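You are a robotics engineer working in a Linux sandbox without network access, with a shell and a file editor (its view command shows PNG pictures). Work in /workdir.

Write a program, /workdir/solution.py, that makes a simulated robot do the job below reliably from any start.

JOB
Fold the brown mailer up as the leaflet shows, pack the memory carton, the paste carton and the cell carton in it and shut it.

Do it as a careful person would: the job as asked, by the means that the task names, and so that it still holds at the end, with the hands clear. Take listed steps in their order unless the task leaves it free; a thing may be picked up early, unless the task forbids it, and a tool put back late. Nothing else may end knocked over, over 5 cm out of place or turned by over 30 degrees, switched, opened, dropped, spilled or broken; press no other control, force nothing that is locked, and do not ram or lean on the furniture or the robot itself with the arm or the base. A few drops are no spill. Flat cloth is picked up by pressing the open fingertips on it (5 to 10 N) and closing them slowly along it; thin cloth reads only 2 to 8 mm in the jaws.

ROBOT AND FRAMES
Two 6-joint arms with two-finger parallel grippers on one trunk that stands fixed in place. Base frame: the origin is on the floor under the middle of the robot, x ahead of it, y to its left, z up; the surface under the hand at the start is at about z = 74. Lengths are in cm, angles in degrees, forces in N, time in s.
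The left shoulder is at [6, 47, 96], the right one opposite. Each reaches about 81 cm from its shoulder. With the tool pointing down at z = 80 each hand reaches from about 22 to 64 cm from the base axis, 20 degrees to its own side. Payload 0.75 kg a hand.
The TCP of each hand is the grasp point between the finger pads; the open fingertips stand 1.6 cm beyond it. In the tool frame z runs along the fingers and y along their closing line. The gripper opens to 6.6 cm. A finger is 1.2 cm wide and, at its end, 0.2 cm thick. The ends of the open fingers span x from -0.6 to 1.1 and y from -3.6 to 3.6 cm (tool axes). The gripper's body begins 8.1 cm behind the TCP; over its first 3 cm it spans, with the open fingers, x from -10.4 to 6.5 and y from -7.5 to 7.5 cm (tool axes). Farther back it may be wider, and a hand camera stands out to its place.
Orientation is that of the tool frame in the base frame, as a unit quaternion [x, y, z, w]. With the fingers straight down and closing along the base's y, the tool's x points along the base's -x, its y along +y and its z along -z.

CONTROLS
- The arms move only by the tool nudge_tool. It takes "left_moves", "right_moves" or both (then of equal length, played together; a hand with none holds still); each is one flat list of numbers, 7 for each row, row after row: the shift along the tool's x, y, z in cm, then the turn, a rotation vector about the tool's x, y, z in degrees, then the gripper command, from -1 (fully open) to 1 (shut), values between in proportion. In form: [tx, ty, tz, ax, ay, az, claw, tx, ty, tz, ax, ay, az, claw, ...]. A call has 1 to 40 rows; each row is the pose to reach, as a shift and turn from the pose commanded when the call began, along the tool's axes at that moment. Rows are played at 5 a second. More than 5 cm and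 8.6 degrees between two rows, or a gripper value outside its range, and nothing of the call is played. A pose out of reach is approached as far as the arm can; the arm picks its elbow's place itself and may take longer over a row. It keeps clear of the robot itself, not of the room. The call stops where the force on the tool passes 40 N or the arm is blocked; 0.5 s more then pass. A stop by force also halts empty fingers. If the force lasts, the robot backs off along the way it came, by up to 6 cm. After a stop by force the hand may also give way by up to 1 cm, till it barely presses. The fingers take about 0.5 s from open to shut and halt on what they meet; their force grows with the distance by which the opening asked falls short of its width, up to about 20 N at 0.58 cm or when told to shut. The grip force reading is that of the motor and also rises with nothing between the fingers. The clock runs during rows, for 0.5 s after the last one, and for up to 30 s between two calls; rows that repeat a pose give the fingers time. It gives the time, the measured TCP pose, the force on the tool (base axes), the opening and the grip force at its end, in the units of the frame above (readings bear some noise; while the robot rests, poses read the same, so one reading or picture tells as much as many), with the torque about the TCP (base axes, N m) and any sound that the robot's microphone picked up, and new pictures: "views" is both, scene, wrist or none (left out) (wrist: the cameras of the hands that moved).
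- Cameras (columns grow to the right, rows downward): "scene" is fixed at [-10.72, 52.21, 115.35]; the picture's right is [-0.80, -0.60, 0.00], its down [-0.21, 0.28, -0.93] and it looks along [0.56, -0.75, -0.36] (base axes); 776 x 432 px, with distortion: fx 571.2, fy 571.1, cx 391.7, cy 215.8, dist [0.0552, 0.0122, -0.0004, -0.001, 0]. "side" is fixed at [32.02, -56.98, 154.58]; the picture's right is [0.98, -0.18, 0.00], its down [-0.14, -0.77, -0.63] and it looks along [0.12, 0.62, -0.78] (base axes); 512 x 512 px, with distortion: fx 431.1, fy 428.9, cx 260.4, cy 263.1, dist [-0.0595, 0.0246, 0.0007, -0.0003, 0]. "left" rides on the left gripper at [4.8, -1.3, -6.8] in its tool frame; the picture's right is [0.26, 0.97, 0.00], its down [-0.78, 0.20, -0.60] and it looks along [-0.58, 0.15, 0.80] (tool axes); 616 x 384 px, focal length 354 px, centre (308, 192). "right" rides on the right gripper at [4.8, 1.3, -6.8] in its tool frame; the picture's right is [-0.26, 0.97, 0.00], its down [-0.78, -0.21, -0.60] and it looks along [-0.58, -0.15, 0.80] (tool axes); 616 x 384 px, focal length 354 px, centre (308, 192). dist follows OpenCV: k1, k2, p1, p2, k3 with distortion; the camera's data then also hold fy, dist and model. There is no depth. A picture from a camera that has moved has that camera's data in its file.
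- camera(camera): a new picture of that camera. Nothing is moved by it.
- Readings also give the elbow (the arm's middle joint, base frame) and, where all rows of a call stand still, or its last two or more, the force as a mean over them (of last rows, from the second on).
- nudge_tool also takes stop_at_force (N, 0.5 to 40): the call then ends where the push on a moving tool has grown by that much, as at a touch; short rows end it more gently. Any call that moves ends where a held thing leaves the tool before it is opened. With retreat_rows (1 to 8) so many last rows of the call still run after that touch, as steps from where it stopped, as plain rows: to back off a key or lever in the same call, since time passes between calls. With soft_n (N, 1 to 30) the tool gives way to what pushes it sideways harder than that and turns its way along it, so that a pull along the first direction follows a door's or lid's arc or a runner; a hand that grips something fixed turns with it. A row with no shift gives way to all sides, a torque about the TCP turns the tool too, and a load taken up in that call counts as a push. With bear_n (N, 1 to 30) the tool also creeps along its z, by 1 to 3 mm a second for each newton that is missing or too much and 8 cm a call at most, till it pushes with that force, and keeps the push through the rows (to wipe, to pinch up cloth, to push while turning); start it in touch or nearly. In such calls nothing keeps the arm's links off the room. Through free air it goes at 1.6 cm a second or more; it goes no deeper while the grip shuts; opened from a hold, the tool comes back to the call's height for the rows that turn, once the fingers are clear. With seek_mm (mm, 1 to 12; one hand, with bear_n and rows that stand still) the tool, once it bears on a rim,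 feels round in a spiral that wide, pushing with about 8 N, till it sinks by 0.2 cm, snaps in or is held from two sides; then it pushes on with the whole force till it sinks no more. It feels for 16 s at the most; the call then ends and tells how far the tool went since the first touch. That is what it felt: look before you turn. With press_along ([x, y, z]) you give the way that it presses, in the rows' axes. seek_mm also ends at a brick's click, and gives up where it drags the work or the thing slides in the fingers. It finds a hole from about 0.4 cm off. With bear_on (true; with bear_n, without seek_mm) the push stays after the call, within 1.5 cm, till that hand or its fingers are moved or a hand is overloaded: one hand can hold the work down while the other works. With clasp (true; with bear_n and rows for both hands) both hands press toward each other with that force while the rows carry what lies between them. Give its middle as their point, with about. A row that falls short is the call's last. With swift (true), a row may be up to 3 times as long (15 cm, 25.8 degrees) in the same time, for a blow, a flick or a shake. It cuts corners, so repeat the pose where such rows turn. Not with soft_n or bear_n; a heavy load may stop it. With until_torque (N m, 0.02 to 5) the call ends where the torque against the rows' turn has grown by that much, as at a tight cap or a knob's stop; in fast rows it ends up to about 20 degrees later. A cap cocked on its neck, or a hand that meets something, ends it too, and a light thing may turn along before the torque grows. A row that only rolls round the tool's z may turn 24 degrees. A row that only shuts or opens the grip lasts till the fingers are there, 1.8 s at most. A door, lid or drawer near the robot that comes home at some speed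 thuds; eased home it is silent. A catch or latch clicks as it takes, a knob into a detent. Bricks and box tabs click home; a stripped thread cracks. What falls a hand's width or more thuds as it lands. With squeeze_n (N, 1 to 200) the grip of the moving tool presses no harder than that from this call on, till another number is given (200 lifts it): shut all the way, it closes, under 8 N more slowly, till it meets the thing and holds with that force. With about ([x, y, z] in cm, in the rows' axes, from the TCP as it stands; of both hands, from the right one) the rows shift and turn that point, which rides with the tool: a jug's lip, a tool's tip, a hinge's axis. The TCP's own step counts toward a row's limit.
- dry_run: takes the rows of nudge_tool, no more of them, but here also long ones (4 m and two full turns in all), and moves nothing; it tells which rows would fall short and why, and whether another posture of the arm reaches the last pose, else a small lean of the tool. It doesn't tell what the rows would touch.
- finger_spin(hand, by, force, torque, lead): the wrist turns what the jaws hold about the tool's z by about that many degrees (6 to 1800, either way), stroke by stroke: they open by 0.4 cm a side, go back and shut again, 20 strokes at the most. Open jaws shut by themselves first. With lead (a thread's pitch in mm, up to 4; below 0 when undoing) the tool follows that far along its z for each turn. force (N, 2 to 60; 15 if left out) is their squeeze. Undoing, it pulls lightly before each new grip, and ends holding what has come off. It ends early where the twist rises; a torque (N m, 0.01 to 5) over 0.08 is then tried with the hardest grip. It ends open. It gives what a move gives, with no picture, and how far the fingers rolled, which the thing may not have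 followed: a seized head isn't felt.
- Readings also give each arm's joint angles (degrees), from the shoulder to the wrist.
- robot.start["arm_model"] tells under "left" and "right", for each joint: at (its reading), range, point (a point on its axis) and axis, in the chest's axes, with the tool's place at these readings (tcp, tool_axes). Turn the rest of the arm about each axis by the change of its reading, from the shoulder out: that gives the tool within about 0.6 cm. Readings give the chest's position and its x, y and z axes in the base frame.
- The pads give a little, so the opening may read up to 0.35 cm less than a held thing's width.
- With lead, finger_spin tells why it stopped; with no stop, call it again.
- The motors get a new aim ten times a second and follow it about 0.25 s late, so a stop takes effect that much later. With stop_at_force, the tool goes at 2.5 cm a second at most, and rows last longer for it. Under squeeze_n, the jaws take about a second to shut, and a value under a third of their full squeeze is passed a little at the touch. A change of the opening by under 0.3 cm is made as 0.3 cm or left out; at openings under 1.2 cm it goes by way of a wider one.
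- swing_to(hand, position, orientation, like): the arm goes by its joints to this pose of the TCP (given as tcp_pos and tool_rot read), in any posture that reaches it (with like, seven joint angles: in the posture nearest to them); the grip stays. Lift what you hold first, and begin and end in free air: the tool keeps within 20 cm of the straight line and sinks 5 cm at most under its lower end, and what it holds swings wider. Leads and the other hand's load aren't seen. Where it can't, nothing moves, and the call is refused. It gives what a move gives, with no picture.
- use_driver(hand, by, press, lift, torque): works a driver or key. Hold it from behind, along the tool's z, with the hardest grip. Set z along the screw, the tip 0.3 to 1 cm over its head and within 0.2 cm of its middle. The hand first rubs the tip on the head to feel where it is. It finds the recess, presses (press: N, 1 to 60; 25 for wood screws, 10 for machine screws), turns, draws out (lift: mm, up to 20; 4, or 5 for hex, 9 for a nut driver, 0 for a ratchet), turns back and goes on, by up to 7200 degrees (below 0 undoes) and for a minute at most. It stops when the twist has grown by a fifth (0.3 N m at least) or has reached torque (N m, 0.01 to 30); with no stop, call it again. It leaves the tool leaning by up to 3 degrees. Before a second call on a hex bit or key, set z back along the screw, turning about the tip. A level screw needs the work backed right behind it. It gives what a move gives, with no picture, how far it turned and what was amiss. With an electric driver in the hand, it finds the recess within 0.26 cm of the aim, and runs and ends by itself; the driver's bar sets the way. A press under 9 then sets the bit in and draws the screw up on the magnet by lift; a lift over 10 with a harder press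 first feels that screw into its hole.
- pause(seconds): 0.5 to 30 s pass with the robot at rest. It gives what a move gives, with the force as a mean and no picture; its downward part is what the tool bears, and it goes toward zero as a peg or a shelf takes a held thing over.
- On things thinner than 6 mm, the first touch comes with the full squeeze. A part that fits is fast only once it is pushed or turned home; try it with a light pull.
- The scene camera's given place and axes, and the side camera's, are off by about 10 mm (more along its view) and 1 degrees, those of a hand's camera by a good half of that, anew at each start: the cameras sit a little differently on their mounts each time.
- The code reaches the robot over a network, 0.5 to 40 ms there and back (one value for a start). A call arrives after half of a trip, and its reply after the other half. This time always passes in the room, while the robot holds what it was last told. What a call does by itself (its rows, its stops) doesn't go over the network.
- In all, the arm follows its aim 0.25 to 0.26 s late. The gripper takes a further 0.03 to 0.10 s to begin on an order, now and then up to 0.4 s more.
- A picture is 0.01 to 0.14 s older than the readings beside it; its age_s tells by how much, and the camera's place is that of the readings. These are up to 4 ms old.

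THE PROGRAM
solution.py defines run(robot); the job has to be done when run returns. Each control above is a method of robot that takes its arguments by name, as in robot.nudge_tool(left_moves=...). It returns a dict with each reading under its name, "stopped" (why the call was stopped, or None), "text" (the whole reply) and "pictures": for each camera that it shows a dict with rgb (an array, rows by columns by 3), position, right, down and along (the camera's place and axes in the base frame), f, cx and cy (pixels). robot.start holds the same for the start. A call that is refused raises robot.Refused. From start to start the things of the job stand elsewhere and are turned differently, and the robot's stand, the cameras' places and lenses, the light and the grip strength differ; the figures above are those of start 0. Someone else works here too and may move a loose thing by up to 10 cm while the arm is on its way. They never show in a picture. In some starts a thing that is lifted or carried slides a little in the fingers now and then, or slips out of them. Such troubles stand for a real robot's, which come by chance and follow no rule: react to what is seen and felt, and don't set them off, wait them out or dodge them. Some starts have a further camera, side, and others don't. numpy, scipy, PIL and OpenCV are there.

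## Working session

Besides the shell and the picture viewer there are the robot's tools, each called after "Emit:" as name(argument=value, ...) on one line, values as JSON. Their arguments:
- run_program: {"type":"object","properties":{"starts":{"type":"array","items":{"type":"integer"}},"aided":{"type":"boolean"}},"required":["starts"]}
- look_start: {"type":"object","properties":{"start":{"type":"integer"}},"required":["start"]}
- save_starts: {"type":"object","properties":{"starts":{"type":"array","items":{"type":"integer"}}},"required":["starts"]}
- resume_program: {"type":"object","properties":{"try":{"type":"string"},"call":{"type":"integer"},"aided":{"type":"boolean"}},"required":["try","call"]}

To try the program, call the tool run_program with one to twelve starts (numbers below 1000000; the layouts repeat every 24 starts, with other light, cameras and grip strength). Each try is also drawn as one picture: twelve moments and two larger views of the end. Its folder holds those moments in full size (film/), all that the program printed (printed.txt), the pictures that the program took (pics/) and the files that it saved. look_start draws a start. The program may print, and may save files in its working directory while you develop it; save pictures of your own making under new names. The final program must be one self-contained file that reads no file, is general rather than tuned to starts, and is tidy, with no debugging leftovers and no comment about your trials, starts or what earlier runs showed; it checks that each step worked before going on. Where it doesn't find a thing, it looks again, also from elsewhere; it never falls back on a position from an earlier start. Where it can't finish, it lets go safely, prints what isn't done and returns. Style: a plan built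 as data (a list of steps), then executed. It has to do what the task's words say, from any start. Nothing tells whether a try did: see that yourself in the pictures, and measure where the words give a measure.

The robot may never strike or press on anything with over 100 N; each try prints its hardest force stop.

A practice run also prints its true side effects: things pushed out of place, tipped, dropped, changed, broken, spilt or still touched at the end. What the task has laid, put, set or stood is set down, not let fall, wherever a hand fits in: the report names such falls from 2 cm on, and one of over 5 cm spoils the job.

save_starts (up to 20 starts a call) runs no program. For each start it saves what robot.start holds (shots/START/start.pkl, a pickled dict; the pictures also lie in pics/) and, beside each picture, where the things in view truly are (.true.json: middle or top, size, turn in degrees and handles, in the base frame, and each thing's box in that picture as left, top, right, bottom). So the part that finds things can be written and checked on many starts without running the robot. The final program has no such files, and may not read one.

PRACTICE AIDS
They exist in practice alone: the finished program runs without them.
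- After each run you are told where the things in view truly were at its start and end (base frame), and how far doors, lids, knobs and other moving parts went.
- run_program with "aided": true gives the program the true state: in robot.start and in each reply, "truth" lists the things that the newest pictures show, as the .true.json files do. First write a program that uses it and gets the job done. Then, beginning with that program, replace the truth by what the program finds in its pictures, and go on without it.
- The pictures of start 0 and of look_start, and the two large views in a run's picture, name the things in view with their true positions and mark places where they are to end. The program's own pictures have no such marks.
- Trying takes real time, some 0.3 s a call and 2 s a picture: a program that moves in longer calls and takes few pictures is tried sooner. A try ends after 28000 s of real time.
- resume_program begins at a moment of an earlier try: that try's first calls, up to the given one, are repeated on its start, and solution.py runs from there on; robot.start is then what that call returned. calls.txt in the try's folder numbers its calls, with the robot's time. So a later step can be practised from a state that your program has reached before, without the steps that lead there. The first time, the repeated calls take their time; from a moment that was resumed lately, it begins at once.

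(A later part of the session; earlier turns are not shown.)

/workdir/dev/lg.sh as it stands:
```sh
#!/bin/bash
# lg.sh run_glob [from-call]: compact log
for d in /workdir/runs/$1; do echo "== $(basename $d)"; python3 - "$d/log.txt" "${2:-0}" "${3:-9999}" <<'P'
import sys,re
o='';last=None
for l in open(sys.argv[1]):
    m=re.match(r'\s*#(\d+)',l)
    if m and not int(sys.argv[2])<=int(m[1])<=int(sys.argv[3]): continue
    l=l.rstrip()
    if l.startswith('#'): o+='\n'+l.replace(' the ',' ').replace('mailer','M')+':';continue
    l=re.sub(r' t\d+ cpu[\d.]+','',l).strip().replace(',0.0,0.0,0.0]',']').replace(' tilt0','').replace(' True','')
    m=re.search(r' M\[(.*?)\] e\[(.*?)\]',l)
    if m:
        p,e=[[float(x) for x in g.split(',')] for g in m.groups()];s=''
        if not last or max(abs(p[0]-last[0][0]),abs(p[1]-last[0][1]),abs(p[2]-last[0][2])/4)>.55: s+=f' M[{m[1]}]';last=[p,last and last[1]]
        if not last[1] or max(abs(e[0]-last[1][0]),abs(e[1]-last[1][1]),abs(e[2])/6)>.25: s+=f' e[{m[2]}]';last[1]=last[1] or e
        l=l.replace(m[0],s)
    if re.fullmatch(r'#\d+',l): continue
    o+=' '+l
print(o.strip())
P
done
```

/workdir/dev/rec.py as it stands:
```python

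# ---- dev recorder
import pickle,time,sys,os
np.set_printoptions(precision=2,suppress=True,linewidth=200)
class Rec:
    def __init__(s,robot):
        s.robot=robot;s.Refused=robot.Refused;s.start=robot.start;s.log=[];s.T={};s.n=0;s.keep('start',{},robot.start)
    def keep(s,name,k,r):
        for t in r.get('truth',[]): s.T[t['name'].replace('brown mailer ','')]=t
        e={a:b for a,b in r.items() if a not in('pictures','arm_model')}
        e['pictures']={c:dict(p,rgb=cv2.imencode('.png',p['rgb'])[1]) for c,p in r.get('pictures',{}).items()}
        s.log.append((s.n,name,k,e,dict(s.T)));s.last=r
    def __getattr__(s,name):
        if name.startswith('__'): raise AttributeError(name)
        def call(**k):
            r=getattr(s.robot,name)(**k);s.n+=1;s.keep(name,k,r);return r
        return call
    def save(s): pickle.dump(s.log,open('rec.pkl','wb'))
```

```bash
cd /workdir; grep -h -E 'FAILED|stopped' runs/074*/log.txt | cut -c1-110 | sort | uniq -c | sort -rn | head -30; for s in 189 171 172 186 170 174 180 187; do echo "== $s"; dev/lg.sh "074_start$s" | grep -E 'bend (right|left) wing|bend tuck|shut lid|press lid' | cut -c1-260; done
```

```text
      2   #31 FAILED the memory carton has been moved
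      1   #727 stopped in row 4 (right hand): the held thing left the tool; the commanded pose is now the measured one
      1   #621 stopped in row 3 (right hand): the held thing left the tool; the commanded pose is now the measured one
      1   #605 stopped in row 4 (right hand): the held thing left the tool; the commanded pose is now the measured one
      1   #587 stopped in row 8 (right hand): the held thing left the tool; the commanded pose is now the measured one
      1   #494 FAILED the cell carton has been moved
      1   #485 FAILED the right arm can't reach [41.3  6.3 74.4]
      1   #406 FAILED the right arm can't reach [35.9  9.6 75.6]
      1   #380 FAILED the memory carton has been moved
      1   #377 FAILED the right arm can't reach [35.9  9.7 76.2]
      1   #222 stopped in row 4 (right hand): the held thing left the tool; the commanded pose is now the measured one
      1   #185 stopped in row 8 (right hand): the force on the tool passed its limit at 40 N (the readings are from af
      1   #185 FAILED stopped in row 8 (right hand): the force on the tool passed its limit at 40 N (the readings are 
      1   #175 stopped in row 8 (right hand): the force on the tool passed its limit at 49 N (the readings are from af
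      1   #175 FAILED stopped in row 8 (right hand): the force on the tool passed its limit at 49 N (the readings are 
== 189
#542 bend right wing in: #552 LWT=84(+6) LIW=96(-6) Rw=?(93) RWT=81(+9) RIW=98(-8)
#564 bend left wing in: #574 Lw=96 LWT=84(+6) LIW=96(-6) RWT=81(+9) RIW=98(-8)
#585 bend tuck: #599 L=1 T=58 LWT=84(+6) LIW=96(-6) RWT=81(+9)
#599 shut lid: #605 stopped in row 4 (right hand): the held thing left the tool; the commanded pose is now the measured one #646 L=92 T=88(-4) LWT=83(+7) LIW=96(-6) RWT=81(+9) RIW=98(-8)
== 171
#664 bend right wing in: #674 LWT=84(+6) LIW=96(-6) Rw=?(95) RWT=84(+6) RIW=96(-6)
#686 bend left wing in: #696 Lw=93 LWT=83(+7) LIW=96(-6) RWT=83(+7) RIW=96(-6)
#707 bend tuck: #721 L=2 T=57 LWT=83(+7) LIW=96(-6) RWT=83(+7)
#721 shut lid: #727 stopped in row 4 (right hand): the held thing left the tool; the commanded pose is now the measured one #768 BW=91 L=92 T=88(+4) LWT=83(+7) LIW=96(-6) RWT=83(+7) RIW=96(-6)
== 172
#554 bend right wing in: #564 M[41.5,-9.7,3.0] LWT=82(+8) LIW=97(-7) Rw=?(94) RWT=81(+9) RIW=99(-9)
#576 bend left wing in: #586 Lw=100 LWT=84(+6) LIW=95(-5) RWT=80(+10) RIW=99(-9)
#597 bend tuck: #611 L=7 T=56 LWT=84(+6) LIW=95(-5) RWT=80(+10)
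#611 shut lid: #652 BW=91 L=92 T=88(-4) LWT=84(+6) LIW=96(-6) RWT=80(+10) RIW=99(-9)
== 186
#514 bend right wing in: #524 LWT=83(+7) LIW=96(-6) Rw=?(95) RWT=83(+7) RIW=96(-6)
#536 bend left wing in: #546 Lw=93 LWT=83(+7) LIW=96(-6) RWT=83(+7) RIW=97(-7)
#557 bend tuck: #571 BW=90 L=1 T=58 LWT=83(+7) LIW=96(-6) RWT=83(+7)
#571 shut lid: #612 L=92 T=88(-3) LWT=83(+7) LIW=96(-6) RWT=82(+8) RIW=97(-7)
== 170
#531 bend right wing in: #541 LWT=84(+6) LIW=96(-6) Rw=?(91) RWT=84(+6) RIW=96(-6)
#553 bend left wing in: #563 Lw=94 LWT=83(+7) LIW=96(-6) RWT=83(+7) RIW=96(-6)
#574 bend tuck: #588 L=2 T=57 LWT=83(+7) LIW=96(-6) RWT=83(+7) RIW=96(-6)
#588 shut lid: #629 BW=91 L=92 T=88 LWT=83(+7) LIW=96(-6) RWT=83(+7) RIW=96(-6)
== 174
#554 bend right wing in: #564 LWT=82(+8) LIW=97(-7) Rw=?(95) RWT=80(+10) RIW=99(-9)
#576 bend left wing in: #586 Lw=95 LWT=82(+8) LIW=97(-7) RWT=80(+10) RIW=99(-9)
#597 bend tuck: #611 L=0 T=57(-3) LWT=82(+8) LIW=97(-7) RWT=80(+10)
#611 shut lid: #621 stopped in row 3 (right hand): the held thing left the tool; the commanded pose is now the measured one #658 BW=91 L=91 T=88(+4) LWT=82(+8) LIW=97(-7) RWT=80(+10) RIW=99(-9)
== 180
#520 bend right wing in: #530 LWT=81(+9) LIW=98(-8) Rw=?(93) RWT=83(+7) RIW=97(-7)
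#542 bend left wing in: #552 Lw=96 LWT=81(+9) LIW=98(-8) RWT=82(+8) RIW=97(-7)
#563 bend tuck: #577 L=1 T=57 LWT=81(+9) LIW=98(-8) RWT=82(+8)
#577 shut lid: #587 stopped in row 8 (right hand): the held thing left the tool; the commanded pose is now the measured one #624 L=92 T=88(-3) LWT=81(+9) LIW=98(-8) RWT=82(+8) RIW=97(-7)
== 187
#565 bend right wing in: #575 e[-0.4,-0.1,-0.6] LWT=83(+7) LIW=96(-6) Rw=?(94)
#587 bend left wing in: #597 e[-0.4,-0.2,0.0] Lw=94 LWT=83(+7) LIW=97(-7) RWT=85(+5)
#608 bend tuck: #622 e[-0.4,-0.2,-0.1] L=0 T=58 LWT=83(+7) LIW=97(-7) RWT=84(+6)
#622 shut lid: #663 L=92 T=88 LWT=82(+8) LIW=97(-7) RWT=84(+6) RIW=95(-5)
```

```bash
cd /workdir; for s in 189 170 174; do n=$(grep 'shut the lid' runs/074_start$s/log.txt | head -1 | sed -E 's/#([0-9]+).*/\1/'); echo == $s; OMP_NUM_THREADS=1 python3 dev/d.py 074_start$s $n $((n+45)) r | cut -c1-200 | sed -E 's/ (LBE|RBE|LFE|RFE|ROW|LOW|RWT|LWT|RIW|LIW)=[0-9]+//g'; done
```

```text
== 189
#600 M41.7,-10.1,2 BW=89 FW=90 Rw=89 Lw=96 T=58 |r12 w4.1 [1.3,0.2,23.0] [5.4,0.3,23.0] F[-15,-13,-6] 
#601 M41.7,-10.1,2 BW=91 L=16 T=118 |r15 w4.3 [-1.1,-0.0,12.6] [3.2,0.0,12.7] F[13,12,4] 
#605 M41.5,-10.2,2 L=19 T=125 |r4 w3.6 [-0.7,-0.1,12.4] [2.9,-0.1,12.5] F[-5,-5,-1] stopped in row 4 (right hand): the held thing left the tool;
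#609 M41.5,-10.3,1 L=17 T=123 |l1 w5.8 [-4.0,8.9,6.5] [1.8,8.7,6.7] F[3,-2,12] |r1 w3.7 [-0.6,0.1,12.7] [3.0,0.1,12.7] F[14,11,-1] 
#613 M41.5,-10.3,1 L=56 |r10 w3.7 [-3.4,0.3,7.6] [-0.6,0.3,9.9] F[1,0,6] 
#617 M41.2,-10.4,-1 L=65 T=105 |r8 w6.6 [-7.1,0.2,8.9] [-0.5,0.6,8.9] F[10,10,0] 
#621 M41.1,-10.5,-1 |l10 w5.8 [-3.9,12.9,18.5] [1.9,13.2,18.6] F[8,-7,-4] |r0 w6.6 [-7.2,0.3,8.8] [-0.6,0.7,8.8] F[9,8,-1] 
#625 M41.1,-10.5,-1 |r0 w6.6 [-7.2,0.3,8.8] [-0.6,0.7,8.8] F[8,9,-1] 
#626 M41.0,-10.4,-1 |l21 w6.6 [-2.4,23.4,16.8] [-6.6,18.9,19.3] F[8,-6,-3] |r0 w6.6 [-7.1,0.2,8.8] [-0.6,0.6,8.8] F[8,8,-1] 
#630 M40.8,-10.8,-1 L=91 T=89 |r9 w6.6 [-7.7,0.2,5.4] [-1.1,0.6,6.1] F[2,3,7] 
#634 M40.8,-10.8,-1 |r0 w6.6 [-7.7,0.2,5.4] [-1.1,0.5,6.1] F[1,2,7] 
#635 M40.8,-10.8,-1 |r7 w6.6 [-6.8,0.4,15.5] [-0.3,0.8,16.5] F[0,0,-6] 
#639 M40.8,-10.8,-1 |r0 w6.6 [-6.8,0.4,15.6] [-0.3,0.8,16.6] F[-2,-3,-1] 
#640 M40.8,-10.8,-1 |r13 w6.6 [-0.0,-17.2,15.7] [6.3,-15.3,16.6] F[12,2,-2] 
#642 M40.8,-10.8,-1 |r13 w6.6 [-5.8,-18.1,19.2] [-1.5,-22.5,16.7] F[10,2,-1] 
== 170
#589 M40.9,-10.2,2 BW=90 FW=90 L=2 Rw=90 T=57 Lw=94 |r11 w4.0 [1.4,0.2,23.2] [5.4,0.2,23.2] F[-13,-12,-4] 
#590 M40.9,-10.2,2 L=18 T=118 |r15 w4.2 [-1.1,-0.1,12.7] [3.2,-0.1,12.8] F[11,9,5] 
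#594 M40.9,-10.2,2 L=21 T=121 |r4 w3.8 [-1.0,-0.0,12.6] [2.8,-0.1,12.7] F[7,5,-1] 
#598 M40.9,-10.2,2 L=69 T=114 |r10 w3.7 [-4.2,0.1,6.5] [-1.2,0.1,8.8] F[0,1,6] 
#602 M40.9,-10.2,2 L=80 T=98 |r8 w6.6 [-8.2,-0.1,7.8] [-1.6,-0.1,7.7] F[10,9,-2] 
#606 M40.8,-10.2,1 |l10 w5.8 [-3.5,12.6,17.5] [2.3,12.6,17.6] F[8,-8,-3] |r0 w6.6 [-8.2,-0.2,7.8] [-1.6,-0.1,7.7] F[7,6,-2] 
#610 M40.8,-10.2,1 |l21 w6.6 [-1.8,23.3,17.0] [-6.0,18.9,19.4] F[7,-7,-3] |r0 w6.6 [-8.3,-0.2,7.9] [-1.7,-0.1,7.7] F[7,6,-1] 
#614 M40.5,-10.4,1 L=92 T=88 |r9 w6.5 [-8.4,0.0,5.6] [-2.0,-0.0,6.3] F[-3,0,23] 
#618 M40.5,-10.4,1 |r0 w6.5 [-8.4,0.0,5.6] [-1.9,-0.0,6.3] F[-3,-1,23] 
#619 M40.6,-10.3,2 |r7 w6.6 [-7.5,0.1,14.6] [-1.0,-0.0,15.6] F[1,2,-5] 
#623 M40.6,-10.3,2 |r14 w6.6 [-2.0,-17.5,15.6] [4.4,-16.1,16.4] F[9,2,-2] 
#625 M40.6,-10.3,2 |r13 w6.6 [-6.9,-18.5,19.2] [-2.9,-23.1,16.7] F[9,2,-3] 
== 174
#612 M42.2,-9.7,-1 FW=90 BW=90 Rw=96 Lw=95 T=57 |r12 w3.9 [1.8,0.2,23.1] [5.7,0.2,23.1] F[-14,-13,-6] 
#613 M42.2,-9.7,-1 BW=91 L=17 T=122 |r15 w4.2 [-0.9,-0.1,12.4] [3.3,-0.1,12.5] F[12,13,3] 
#617 M42.1,-9.8,-2 L=20 T=125 |r4 w3.6 [-0.7,-0.1,12.3] [3.0,-0.0,12.4] F[10,9,1] 
#621 M42.1,-9.8,-2 L=29 |r10 w3.6 [-1.6,-0.0,11.3] [2.0,-0.0,11.9] F[-3,-4,-1] stopped in row 3 (right hand): the held thing left the tool;
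#625 M41.9,-9.9,-3 L=60 |l8 w5.8 [-3.7,8.8,6.5] [2.0,8.8,6.7] F[1,2,13] |r8 w3.6 [-3.4,0.2,7.4] [-0.5,0.2,9.6] F[-1,0,7] 
#629 M41.5,-10.1,-6 L=65 T=106 |r8 w6.6 [-7.1,0.0,9.0] [-0.6,0.5,9.0] F[10,10,0] 
#633 M41.4,-10.1,-6 |l10 w5.8 [-3.7,12.7,18.6] [2.1,13.1,18.7] F[10,-7,-4] |r0 w6.6 [-7.1,0.1,9.0] [-0.6,0.6,9.0] F[8,8,0] 
#637 M41.4,-10.1,-6 |r0 w6.6 [-7.1,0.1,9.0] [-0.6,0.6,9.0] F[8,9,0] 
#638 M41.3,-10.0,-6 |l20 w6.6 [-4.6,23.1,16.9] [-8.3,18.2,19.3] F[10,-7,-2] |r0 w6.6 [-7.1,0.0,9.0] [-0.6,0.5,9.0] F[6,6,0] 
#642 M41.2,-10.1,-6 L=90 T=89 |r9 w6.6 [-7.7,-0.3,5.6] [-1.2,0.1,6.3] F[-1,1,6] 
#646 M41.2,-10.2,-6 |r0 w6.6 [-7.7,-0.2,5.5] [-1.2,0.2,6.2] F[0,1,5] 
#647 M41.2,-10.2,-6 |r7 w6.6 [-6.6,0.3,15.6] [-0.1,0.8,16.6] F[1,2,-7] 
#651 M41.2,-10.2,-6 |r0 w6.6 [-6.7,0.2,15.5] [-0.2,0.7,16.5] F[5,9,1] 
#652 M41.2,-10.2,-6 |r14 w6.6 [0.3,-17.2,15.5] [6.5,-15.3,16.4] F[10,3,-2] 
#654 M41.2,-10.2,-6 |r13 w6.6 [-4.3,-18.8,19.4] [0.4,-22.8,16.9] F[8,3,-2] 
```

```bash
cd /workdir; ls; wc -l src/*.py solution.py; cat dev/x.sh; cat /tmp/cfg.py
```

```text
__pycache__
dev
pics
runs
shots
solution.py
src
start0
   209 src/bench.py
   451 src/core.py
   430 src/fold.py
   193 src/layout.py
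   169 src/model.py
   278 src/pack.py
   187 src/plan.py
   277 src/sight.py
  2317 solution.py
  4511 total
#!/bin/bash
# x.sh [job.py ...]: solution = src/* (+ recorder + jobs)
cd /workdir; cat src/{core,model,sight,bench,layout,fold,pack,plan}.py > solution.py
if [ -n "$1" ]; then cat dev/rec.py "$@" >> solution.py; fi
SPY=('shut_lid',)
```

```bash
cd /workdir; cat src/core.py src/plan.py
```

```text
"""Folds the brown mailer, packs the three cartons in it and shuts it."""
import re
from contextlib import contextmanager, suppress
from copy import copy
from dataclasses import dataclass, field, replace
from functools import partial
from itertools import product
from typing import Callable

import cv2
import numpy as np
from scipy.ndimage import map_coordinates
from scipy.spatial.distance import cdist
from scipy.spatial.transform import Rotation

# ---------------------------------------------------------------- geometry

TABLE = 74.0
SIDES = {"left": 1, "right": -1}
OTHER = {"left": "right", "right": "left"}


class Failed(Exception):
    """A step did not come out as it should."""


class Unreachable(Failed):
    """No way was found to make a move."""


class Stopped(Failed):
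    """The robot ended a move early."""


def vec(*values):
    return np.array(values, float)


def unit(v):
    return np.asarray(v, float) / np.linalg.norm(v)


def sin(degrees):
    return np.sin(np.radians(degrees))


def cos(degrees):
    return np.cos(np.radians(degrees))


def wrap(degrees):
    return (degrees + 180) % 360 - 180


def rot_x(a):
    c, s = cos(a), sin(a)
    return np.array([[1, 0, 0], [0, c, -s], [0, s, c]])


def rot_y(a):
    c, s = cos(a), sin(a)
    return np.array([[c, 0, s], [0, 1, 0], [-s, 0, c]])


def rot_z(a):
    c, s = cos(a), sin(a)
    return np.array([[c, -s, 0], [s, c, 0], [0, 0, 1]])


def rot(vector):
    return Rotation.from_rotvec(vector, degrees=True).as_matrix()


def turn_between(a, b):
    """Rotation vector in degrees, in the axes of a, that leads from a to b."""
    return Rotation.from_matrix(a.T @ b).as_rotvec(degrees=True)


def heading(azimuth):
    return vec(cos(azimuth), sin(azimuth), 0)


def facing(along, closing):
    """Tool axes with the fingers `along`, closing as nearly along `closing` as may be."""
    y = unit(closing - along * (closing @ along))
    return np.column_stack([np.cross(y, along), y, along])


def aim(azimuth, tilt, camera):
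    """Tool axes: down with the hand camera toward the azimuth `camera`, then
    tilted so that the fingertips lead toward `azimuth`."""
    x = heading(camera)
    down = np.column_stack([x, np.cross([0, 0, -1], x), [0, 0, -1]])
    return rot(heading(azimuth - 90) * tilt) @ down


# ---------------------------------------------------------------- the arms

UPPER_ARM = vec(5.955, 0, 30)
FOREARM = 30.0
WRIST_TO_TCP = 19.97
OPEN = 6.6
JOINT_LOW = vec(-170, -100, 16, -172, 6, -172)
JOINT_HIGH = vec(170, 68, 174, 172, 123, 172)
JOINT_ROOM = vec(20, 6, 14, 50, 14, 25)
JOINT_STIFFNESS = vec(43, 265, 227, 10, 37, 10.4)
JOINT_SAG = vec(0, 2.37, 1.49, 7.45, 2.58, 0)
JOINT_DRAG = vec(0.08, 0, 0.33, 0.13, 0.17, 0.13)

# Balls (x, y, z, radius) about the TCP that have to stay off the robot's base,
# the base's front edge (x, z), and the gripper's corners that may meet the table.
HAND_BALLS = np.array([[x, y * s, z, r] for s in (1, -1) for x, y, z, r in (
    (0, 0, 2.2, 2.4), (0, 3.6, -4.6, 3.9), (0, 5.2, -8.6, 3.6), (5.4, 1.4, -8, 1.5),
    (-10, 1, -11.1, 2.3), (-0.6, 0, -18.4, 4.8), (0, 0, -14, 4.2), (0.2, 3.5, -0.2, 2.1))])
BASE_EDGE = vec(16.7, 82.3)
HAND_CORNERS = np.array([[x, y * s, z] for s in (1, -1) for x, y, z in (
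    (2, 7.5, -8.1), (-2, 7.5, -8.1), (6.3, 2.5, -7.5), (-11, 3, -11))])


def shoulder(side):
    return vec(6, 47 * SIDES[side], 96)


def forward(side, q, jacobian=False):
    """TCP position and tool axes for six joint angles."""
    g, root = -SIDES[side], shoulder(side)
    waist = rot_z(g * q[0])
    upper = waist @ rot_y(q[1])
    lower = upper @ rot_y(q[2])
    rolled = lower @ rot_z(g * q[3])
    hand = rolled @ rot_y(q[4])
    elbow = root + upper @ UPPER_ARM
    wrist = elbow + lower[:, 2] * FOREARM
    tcp = wrist + hand[:, 2] * WRIST_TO_TCP
    if not jacobian:
        return tcp, hand @ rot_z(g * q[5])
    axes = np.array([g * waist[:, 2], waist[:, 1], upper[:, 1],
                     g * lower[:, 2], rolled[:, 1], g * hand[:, 2]])
    return axes, np.array([root, root, elbow, wrist, wrist, wrist])


def inverse(side, tcp, axes):
    """Joint angles, elbow up, for a tool pose; beyond the arm's length, with the elbow straight."""
    g, length = -SIDES[side], np.linalg.norm(UPPER_ARM)
    wrist = tcp - axes[:, 2] * WRIST_TO_TCP - shoulder(side)
    bend = (wrist @ wrist - length ** 2 - FOREARM ** 2) / (2 * FOREARM * length)
    bend = np.degrees(np.arccos(np.clip(bend, -1, 1)))
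    crank = np.degrees(np.arctan2(UPPER_ARM[0], UPPER_ARM[2]))
    waist = np.degrees(np.arctan2(wrist[1], wrist[0]))
    lift = np.degrees(np.arctan2(np.hypot(*wrist[:2]), wrist[2])
                      - np.arctan2(FOREARM * sin(bend), length + FOREARM * cos(bend))) - crank
    w = (rot_z(waist) @ rot_y(lift + bend + crank)).T @ axes
    hand = np.degrees([g * np.arctan2(w[1, 2], w[0, 2]), np.arccos(np.clip(w[2, 2], -1, 1)),
                       g * np.arctan2(w[2, 1], -w[2, 0])])
    return np.r_[g * waist, lift, bend + crank, hand]


@dataclass
class Hand:
    """Where a hand is to be. `tip` is the point between the fingertips, or,
    with `finger` = +-1, the inner edge of the fingertip on that side of the
    tool's y. `push` is the force to put on what the tip touches."""
    tip: np.ndarray
    axes: np.ndarray
    width: float = 0.0
    finger: int = 0
    push: np.ndarray = field(default_factory=lambda: np.zeros(3))
    shut: bool = False

    @property
    def lever(self):
        return self.axes @ vec(0.31, self.finger * self.width / 2, 1.6)

    @property
    def tcp(self):
        return self.tip - self.lever

    @property
    def claw(self):
        return 1.0 if self.shut else float(np.clip(1 - 2 * self.width / OPEN, -1, 1))

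    def by_finger(self, finger):
        other = replace(self, finger=finger)
        return replace(other, tip=self.tcp + other.lever)

    def moved(self, shift, **changes):
        return replace(self, tip=self.tip + shift, **changes)

    def raised(self, height, **changes):
        return self.moved(vec(0, 0, height), push=np.zeros(3), **changes)

    def backed(self, distance, **changes):
        return self.moved(-self.axes[:, 2] * distance, push=np.zeros(3), **changes)

    def pushing(self, force):
        """The same pose, bearing down with this force."""
        return replace(self, push=vec(0, 0, -force))

    def opened(self, width):
        return replace(self.by_finger(0), width=width, shut=False, push=np.zeros(3))

    def toward(self, end, part):
        """The pose that lies this part of the way to `end`."""
        start = self.by_finger(end.finger)
        return replace(end, tip=start.tip + (end.tip - start.tip) * part,
                       axes=start.axes @ rot(turn_between(start.axes, end.axes) * part),
                       width=start.width + (end.width - start.width) * part,
                       push=start.push + (end.push - start.push) * part)


def camera_pose(picture):
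    axes = np.column_stack([picture["right"], picture["down"], picture["along"]])
    return vec(*picture["position"]), Rotation.from_matrix(axes).as_matrix()


class Arm:
    """One arm: how its readings differ from the truth, and what it was last told."""

    def __init__(self, side, reading):
        self.side = side
        self.offset = np.zeros(6)
        self.shift = np.zeros(3)
        self.drift = np.zeros(6)
        self.take(reading)
        self.restart()
        (tcp, tool), (eye, axes) = self.read, camera_pose(reading["pictures"][side])
        self.lens = tool.T @ (eye - tcp), tool.T @ axes

    def take(self, reading):
        self.read = (vec(*reading[self.side + "_tcp_pos"]),
                     Rotation.from_quat(reading[self.side + "_tool_rot"]).as_matrix())
        self.width = reading[self.side + "_grip_width"]
        self.force = vec(*reading[self.side + "_wrist_force"])

    def restart(self, shut=False):
        """After a stop the robot's command is about the pose that it measures."""
        self.command, self.anchored = self.read, False
        self.goal = replace(self.now(), shut=shut)

    def true_pose(self, read):
        tcp, axes = forward(self.side, inverse(self.side, *read) + self.offset)
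        return tcp + self.shift, axes

    def now(self, finger=0):
        tcp, axes = self.true_pose(self.read)
        hand = Hand(tcp, axes, self.width, finger)
        return hand.moved(hand.lever)

    def joints(self, hand):
        """True joint angles for a pose, or None where the arm can't take it."""
        q = inverse(self.side, hand.tcp - self.shift, hand.axes)
        if (q - self.offset < JOINT_LOW).any() or (q - self.offset > JOINT_HIGH).any():
            return None
        return q

    def ease(self, hands):
        """How well the arm can follow these poses: below 0 not at all, 1 with room to spare."""
        worst, last = 1.0, None
        for hand in hands:
            tcp = hand.tcp
            q = inverse(self.side, tcp - self.shift, hand.axes) - self.offset
            if q[2] < JOINT_LOW[2]:
                return -9.0
            gap = (tcp + HAND_BALLS[:, :3] @ hand.axes.T)[:, ::2] - BASE_EDGE
            base = np.linalg.norm(np.maximum(gap, 0), axis=1) + np.minimum(gap.max(1), 0)
            table = tcp[2] + (HAND_CORNERS @ hand.axes[2]).min() - TABLE
            worst = min(worst, *(np.minimum(q - JOINT_LOW, JOINT_HIGH - q) / JOINT_ROOM),
                        ((base - HAND_BALLS[:, 3]).min() - 0.5) / 2, (table - 0.5) / 1.5)
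            if last is not None and np.abs(q - last).max() > 150:
                return -9.0
            last = q
        return worst

    def flight(self, start, goal, count=None):
        """Poses from start to goal by way of the joints, never below the tip's straight line."""
        start, last = start.by_finger(goal.finger), self.joints(goal)
        first = inverse(self.side, start.tcp - self.shift, start.axes)
        if last is None:
            raise Failed(f"the {self.side} arm can't reach {goal.tip.round(1)}")
        count = count or 1 + int(max(np.abs(last - first).max() / 7, np.linalg.norm(goal.tip - start.tip) / 4))
        poses = []
        for part in np.arange(1, count + 1) / count:
            tcp, axes = forward(self.side, first + (last - first) * part)
            hand = replace(goal, tip=tcp + self.shift, axes=axes)
            hand = hand.moved(hand.lever)
            poses.append(hand.raised(max(start.toward(goal, part).tip[2] - hand.tip[2], 0)))
        return poses

    def torques(self, q, point, force):
        axes, points = forward(self.side, q, jacobian=True)
        return (np.cross(point - points, force) * axes).sum(1) / 100

    def give(self, q, hand):
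        """How far the soft joints must be led on to exert the hand's push."""
        return np.degrees(self.torques(q, hand.tip, hand.push) / JOINT_STIFFNESS)

    def lag(self, q, hand):
        """How far the joints stay behind their aim: they sag under the arm's
        weight, and they rub against their drift, the shoulder by its load."""
        sag = JOINT_SAG * self.torques(q, hand.tcp - 13 * hand.axes[:, 2], vec(0, 0, -1))
        return self.drift * (JOINT_DRAG + sag * (0, 0.71, 0, 0, 0, 0)) - sag

    def commands(self, hands):
        """Poses to ask for so that the arm truly passes through these."""
        last = inverse(self.side, self.goal.tcp - self.shift, self.goal.axes)
        last = last + self.give(last, self.goal)
        poses = []
        for hand in hands:
            q = self.joints(hand)
            if q is None:
                raise Failed(f"the {self.side} arm can't reach {hand.tip.round(1)}")
            q = q + self.give(q, hand)
            self.drift = np.clip(self.drift + wrap(q - last) / 0.1, -1, 1)
            poses.append(forward(self.side, q - self.offset + self.lag(q, hand)))
            last = q
        return poses


class Body:
    """Both arms, moved by true fingertip poses in the base frame."""

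    def __init__(self, robot):
        self.robot = robot
        self.reply = robot.start
        self.arms = {side: Arm(side, robot.start) for side in SIDES}
        self.clicks = 0
        self.carrying = False

    def __getitem__(self, side):
        return self.arms[side]

    def note(self, reply):
        self.reply = reply
        for arm in self.arms.values():
            arm.take(reply)
        self.clicks += "click" in reply["text"]

    def wait(self, seconds):
        self.note(self.robot.pause(seconds=seconds))

    def choose(self, side, poses, *choices, room=lambda hands: 1):
        """The first values among the choices with which `poses` comes easily to the arm.
        `room` rates the poses' distance from other things as Arm.ease does the joints'."""
        best = (-np.inf, None)
        for ranks in product(*(range(len(values)) for values in choices)):
            values, handicap = [options[rank] for options, rank in zip(choices, ranks)], 0.04 * sum(ranks)
            if 1 - handicap > best[0]:
                ease = self[side].ease(hands := poses(*values))
                if ease > 0 and (ease := min(ease, room(hands))) > 0 and ease - handicap > best[0]:
                    best = (ease - handicap, values)
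        if best[1] is None:
            raise Unreachable(f"the {side} arm can't reach {hands[-1].tip.round(1)}")
        return best[1]

    def move(self, step=3.0, turn=7.0, dwell=0, squeeze=None, **ways):
        """Leads each hand named through its list of poses, in step with the other."""
        ways = {side: way if isinstance(way, list) else [way] for side, way in ways.items()}
        rows = {side: [self[side].goal] for side in ways}
        for k in range(max(map(len, ways.values()))):
            legs = {side: (rows[side][-1], way[min(k, len(way) - 1)]) for side, way in ways.items()}
            count = max(max(np.linalg.norm(b.tip - a.by_finger(b.finger).tip) / step,
                            np.linalg.norm(turn_between(a.axes, b.axes)) / turn,
                            np.linalg.norm(b.push - a.push) / 5, 1) for a, b in legs.values())
            count = int(np.ceil(count - 1e-6))
            for side, (a, b) in legs.items():
                rows[side] += [a.toward(b, (i + 1) / count) for i in range(count)]
        self.play({side: way[1:] + way[-1:] * dwell for side, way in rows.items()}, squeeze)

    def play(self, rows, squeeze=None):
        """Sends rows of hand poses. Where card merely slides in the fingers the
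        robot stops and drops both hands' aims; they are then taken up again."""
        poses = {side: self[side].commands(way) for side, way in rows.items()}
        todo = [{side: (*poses[side][k], way[k]) for side, way in rows.items()}
                for k in range(len(next(iter(rows.values()))))]
        options, slides = {"squeeze_n": squeeze} if squeeze else {}, 0
        while todo:
            todo = self.split(todo)
            aims = {side: (*arm.command, arm.goal) for side, arm in self.arms.items()}
            try:
                self.send(todo[:40], options)
                todo = todo[40:]
            except Stopped as stop:
                row, slides = re.search(r"row (\d+).*left the tool", str(stop)), slides + 1
                if row is None or slides > 3 or self.carrying:
                    raise
                todo = [{**aims, **step} for step in todo[max(int(row[1]) - 1, 0):]]

    def split(self, todo):
        """The same way in rows that are short enough for the robot."""
        last, plan = {side: arm.command for side, arm in self.arms.items()}, []
        for step in todo:
            legs = {side: (tcp - last[side][0], turn_between(last[side][1], axes))
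                    for side, (tcp, axes, _) in step.items()}
            count = 1 + int(max(max(np.linalg.norm(shift) / 4.9, np.linalg.norm(turn) / 8.5)
                                for shift, turn in legs.values()))
            plan += [{side: (last[side][0] + shift * part, last[side][1] @ rot(turn * part), step[side][2])
                      for side, (shift, turn) in legs.items()} for part in np.arange(1, count + 1) / count]
            last = step
        return plan

    def send(self, plan, options):
        call = dict(options)
        for side in plan[0]:
            origin, frame = self[side].command
            call[side + "_moves"] = [
                float(value) for tcp, axes, hand in (row[side] for row in plan)
                for value in (*frame.T @ (tcp - origin), *turn_between(frame, axes), hand.claw)]
        try:
            self.note(self.robot.nudge_tool(**call))
        except self.robot.Refused as refusal:
            raise Failed(str(refusal)) from refusal
        for side, (tcp, axes, hand) in plan[-1].items():
            self[side].command, self[side].goal = (tcp, axes), hand
        stopped, shortfalls = self.reply["stopped"], re.findall(r"short by (\d+\.?\d*) cm", self.reply["text"])
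        if stopped or max(map(float, shortfalls), default=0) > 1.5:
            for side in SIDES if stopped else plan[0]:
                self[side].restart(self[side].goal.shut or any(row[side][2].shut for row in plan if side in row))
                if not stopped:
                    self.anchor(side)
            raise Stopped(str(stopped or "a pose was out of reach"))
        for side in plan[0]:
            self[side].anchored &= not shortfalls

    def anchor(self, side):
        """Rows count from the robot's own command; this makes it exactly the one that is reckoned with here."""
        arm, (tcp, axes) = self[side], self[side].command
        with suppress(self.robot.Refused):
            self.note(self.robot.swing_to(hand=side, position=tcp.tolist(), like=self.reply[side + "_joint angles"],
                                          orientation=Rotation.from_matrix(axes).as_quat().tolist()))
            arm.anchored = not self.reply["stopped"]

    def swing(self, dwell=0, **goals):
        """Takes each hand named through free air to its goal."""
        for side in goals:
            if not self[side].anchored:
                self.anchor(side)
        count = max(len(self[side].flight(self[side].goal, goal)) for side, goal in goals.items())
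        rows = {side: self[side].flight(self[side].goal, goal, count) for side, goal in goals.items()}
        self.play({side: way + way[-1:] * dwell for side, way in rows.items()})


class Frame:
    """Axes in which poses are written. Mirrored axes turn the left hand's poses into the right hand's."""

    def __init__(self, origin, axes):
        self.origin, self.axes = origin, axes
        self.sign = int(np.sign(np.linalg.det(axes)))

    def __call__(self, tip, axes, width=0.0, finger=0, push=(0, 0, 0), shut=False):
        return Hand(self.origin + self.axes @ tip, self.axes @ axes * (1, self.sign, 1),
                    width, finger * self.sign, self.axes @ push, shut)


# ---------------------------------------------------------------- the plan

@dataclass
class Step:
    """`act` is tried till `done` holds; the steps that it needs are seen to before each try."""
    what: str
    act: Callable
    done: Callable
    needs: tuple = ()
    tries: int = 3
    vital: bool = True


def take_stock(bench):
    """Finds the blank and the cartons, learns the robot's errors from them and chooses where to work."""
    views = bench.survey()
    bench.find_mounts(views)
    search(bench.mailer, views, np.arange(24, 68, 2), np.arange(-48, 20, 2), np.arange(0, 360, 10))
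    if not bench.calibrate(views, (6, 5, 4, 3, 2, 1.5, 1, 0.7, 0.5, 0.4)):
        raise bench.missing("the blank")
    for name in CARTONS:
        if not bench.find_carton(name, views):
            raise bench.missing(f"the {name} carton")
    bench.table, bench.tables = bare_tables(views, bench.mailer, bench.cartons.values())
    bench.flat_place, bench.clutter = flat_place(bench), hindrance(bench) > 0


def measure_up(bench):
    """Learns the robot's errors anew at the place where it will fold."""
    if not bench.calibrate(bench.survey(), (2, 1.5, 1, 0.7, 0.5, 0.4)):
        raise bench.missing("the blank")


def make_first(moves):
    move = next(filter(None, moves), None)
    if move is None:
        raise Failed("there is no way to move a carton")
    move()


def make_plan(bench):
    folders = {side: Folder(bench, side) for side in SIDES}
    packers = [Packer(bench, side) for side in ("right", "left")]
    left, right, packer = folders["left"], folders["right"], packers[0]

    def folded(*marks):
        """Whether any of the creases, given with an angle each, has passed it."""
        return lambda: any(bench.folds[name] > angle for name, angle in marks)

    hands_off = Step("let go of the mailer", partial(release, bench), lambda: not bench.holder)
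    in_sight = Step("look for a carton", lambda: packer.seek(min(bench.lost)), lambda: not bench.lost)

    def in_the_way():
        area = ~grown(~work_area(bench), 0.5)
        return [name for name, carton in bench.cartons.items() if (footprint(carton) & area).any()]

    def clear_one():
        area = ~grown(work_area(bench), 0.5)
        far = [name for name, carton in bench.cartons.items()
               if not any(any(hand.grips(carton, hand.room(name))) for hand in packers)]
        make_first(find_move(bench, packers, name, area) for name in far + in_the_way())

    def placed(goal, slack):
        """The step that keeps the mailer at the place that `goal` gives."""
        def act():
            if bench.folds["front wall"] < 60:
                steer(bench, goal())
            else:
                folders["left" if bench.mailer.place[1] > WORK[1] + 3 else "right"].drag_box(goal())

        return Step("bring the mailer to its place", act, lambda: near(bench.mailer.place, goal(), slack),
                    (hands_off,), 9)

    at_flat_place, at_box_place = placed(lambda: bench.flat_place, 1.8), placed(lambda: WORK, 1.2)

    def held(folder, way, needs=(at_box_place,)):
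        return Step("hold the mailer", partial(folder.hold, way), lambda: bench.holder == (folder, way), needs)

    def steadied(side):
        return held(folders[OTHER[side]], Folder.pinch_wall)

    ears_bent = {end: Step(f"bend up the {end} ear", partial(right.scoop_ear, end),
                           folded((f"right {end} ear", 10), (f"{end} wall", 17)), (hands_off, at_flat_place), 6)
                 for end in ENDS}
    walls_lifted = {end: Step(f"lift the {end} wall", partial(right.lift_wall, end), folded((f"{end} wall", 17)),
                              (ears_bent[end], held(left, Folder.press_floor, (at_flat_place,))))
                    for end in ENDS}

    def ear_in(side, end):
        return Step(f"fold the {side} {end} ear in", partial(folders[side].fold_ear, end),
                    folded((f"{side} {end} ear", 76), (f"{side} outer wall", 15)), (steadied(side),))

    def side_wall(side):
        folder, outer = folders[side], f"{side} outer wall"
        lifted = Step(f"lift the {side} side", folder.lift_side, folded((outer, 18)), (steadied(side),))
        upright = Step("set the back wall upright", partial(folder.sweep_back, 92, 3),
                       folded(("back wall", 82)), (steadied(side),), tries=1, vital=False)
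        rolled = Step(f"roll the {side} side wall over", folder.roll_side,
                      lambda: bench.folds[outer] > 80 and bench.folds[f"{side} wall top"] > 50,
                      (lifted, upright, steadied(side)))
        return Step(f"lock the {side} side wall", folder.seat_side, lambda: side in bench.locked, (rolled,))

    def unpacked():
        return [name for name in CARTONS if name not in bench.laid or not bench.mailer.holds(bench.cartons[name])]

    def packing_move(name):
        """The move that packs a carton or brings it nearer to the packing hand, if there is one.
        One that has slipped into the box is laid anew if the fingers fit round it."""
        grips = partial(packer.grips, room=packer.room(name), leans=PACKING_LEANS)
        for way in grips(bench.cartons[name]):
            return partial(packer.pack, name, way)
        if bench.mailer.holds(bench.cartons[name]):
            return partial(bench.laid.add, name)
        return find_move(bench, packers, name, within_reach("right", 68), lambda moved: any(grips(moved, margin=0.5)))

    side_held = held(left, Folder.press_side, (at_flat_place,))
    tuck_bent = Step("bend the tuck", right.fold_tuck, folded(("tuck", 40)), (held(left, Folder.press_rim),))
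    rim_held = held(left, Folder.press_rim, ())
    return [
        Step("find the things", partial(take_stock, bench), lambda: bench.table is not None),
        Step("move the cartons out of the way", clear_one, lambda: not (bench.lost or in_the_way()), (in_sight,), 14),
        placed(lambda: bench.flat_place, 1),
        Step("measure up", partial(measure_up, bench), lambda: len(bench.blanks) > 1),
        *ears_bent.values(),
        *walls_lifted.values(),
        Step("raise the back wall", right.sweep_back, folded(("back wall", 70)), (side_held,)),
        at_box_place,
        Step("raise the front wall", right.sweep_front, folded(("front wall", 74)), (held(left, Folder.press_side),)),
        ear_in("left", "back"), ear_in("left", "front"), ear_in("right", "front"), ear_in("right", "back"),
        side_wall("right"), side_wall("left"),
        Step("pack the cartons", lambda: make_first(map(packing_move, unpacked())),
             lambda: not (bench.lost or unpacked()), (hands_off, in_sight, at_box_place), 20),
        *(Step(f"bend the {side} wing in", folders[side].fold_wing, folded((f"{side} wing", 88)), (steadied(side),))
          for side in ("right", "left")),
        tuck_bent,
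        Step("shut the lid", right.shut_lid, folded(("lid", 72)), (tuck_bent, rim_held)),
        Step("press the lid home", right.press_lid, folded(("lid", 84))),
    ]


def recover(bench):
    """Lets go of everything and looks at what there is. The hand that holds the mailer
    goes last; else the one goes first that is farther over on the other's side."""
    holding, bench.holder = bench.holder and bench.holder[0].side, None
    hands = [Packer(bench, side) for side in SIDES]
    hands.sort(key=lambda hand: (hand.side == holding, SIDES[hand.side] * (hand.arm.goal.tip[1] - WORK[1])))
    for hand in hands:
        with suppress(Failed):
            hand.loosen()
        for _ in range(3):
            with suppress(Failed):
                hand.escape()
                break
    if bench.table is not None:
        with suppress(Failed):
            bench.seek_mailer()


def achieve(bench, step):
    """Does a step and what it needs. False if it can't be done."""
    for attempt in range(step.tries + 1):
        try:
            if step.done():
                return True
            if attempt == step.tries:
                break
            if not all(achieve(bench, need) for need in step.needs):
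                return False
            if not step.done():
                step.act()
        except (Failed, ValueError) as trouble:
            print(f"Trouble with '{step.what}': {trouble}.")
            recover(bench)
    return not step.vital


def run(robot):
    bench = Bench(robot)
    plan = make_plan(bench)
    for index, step in enumerate(plan):
        if not achieve(bench, step):
            recover(bench)
            print("Not done:", "; ".join(later.what for later in plan[index:]))
            return
    print("The mailer is folded, packed and shut.")
```

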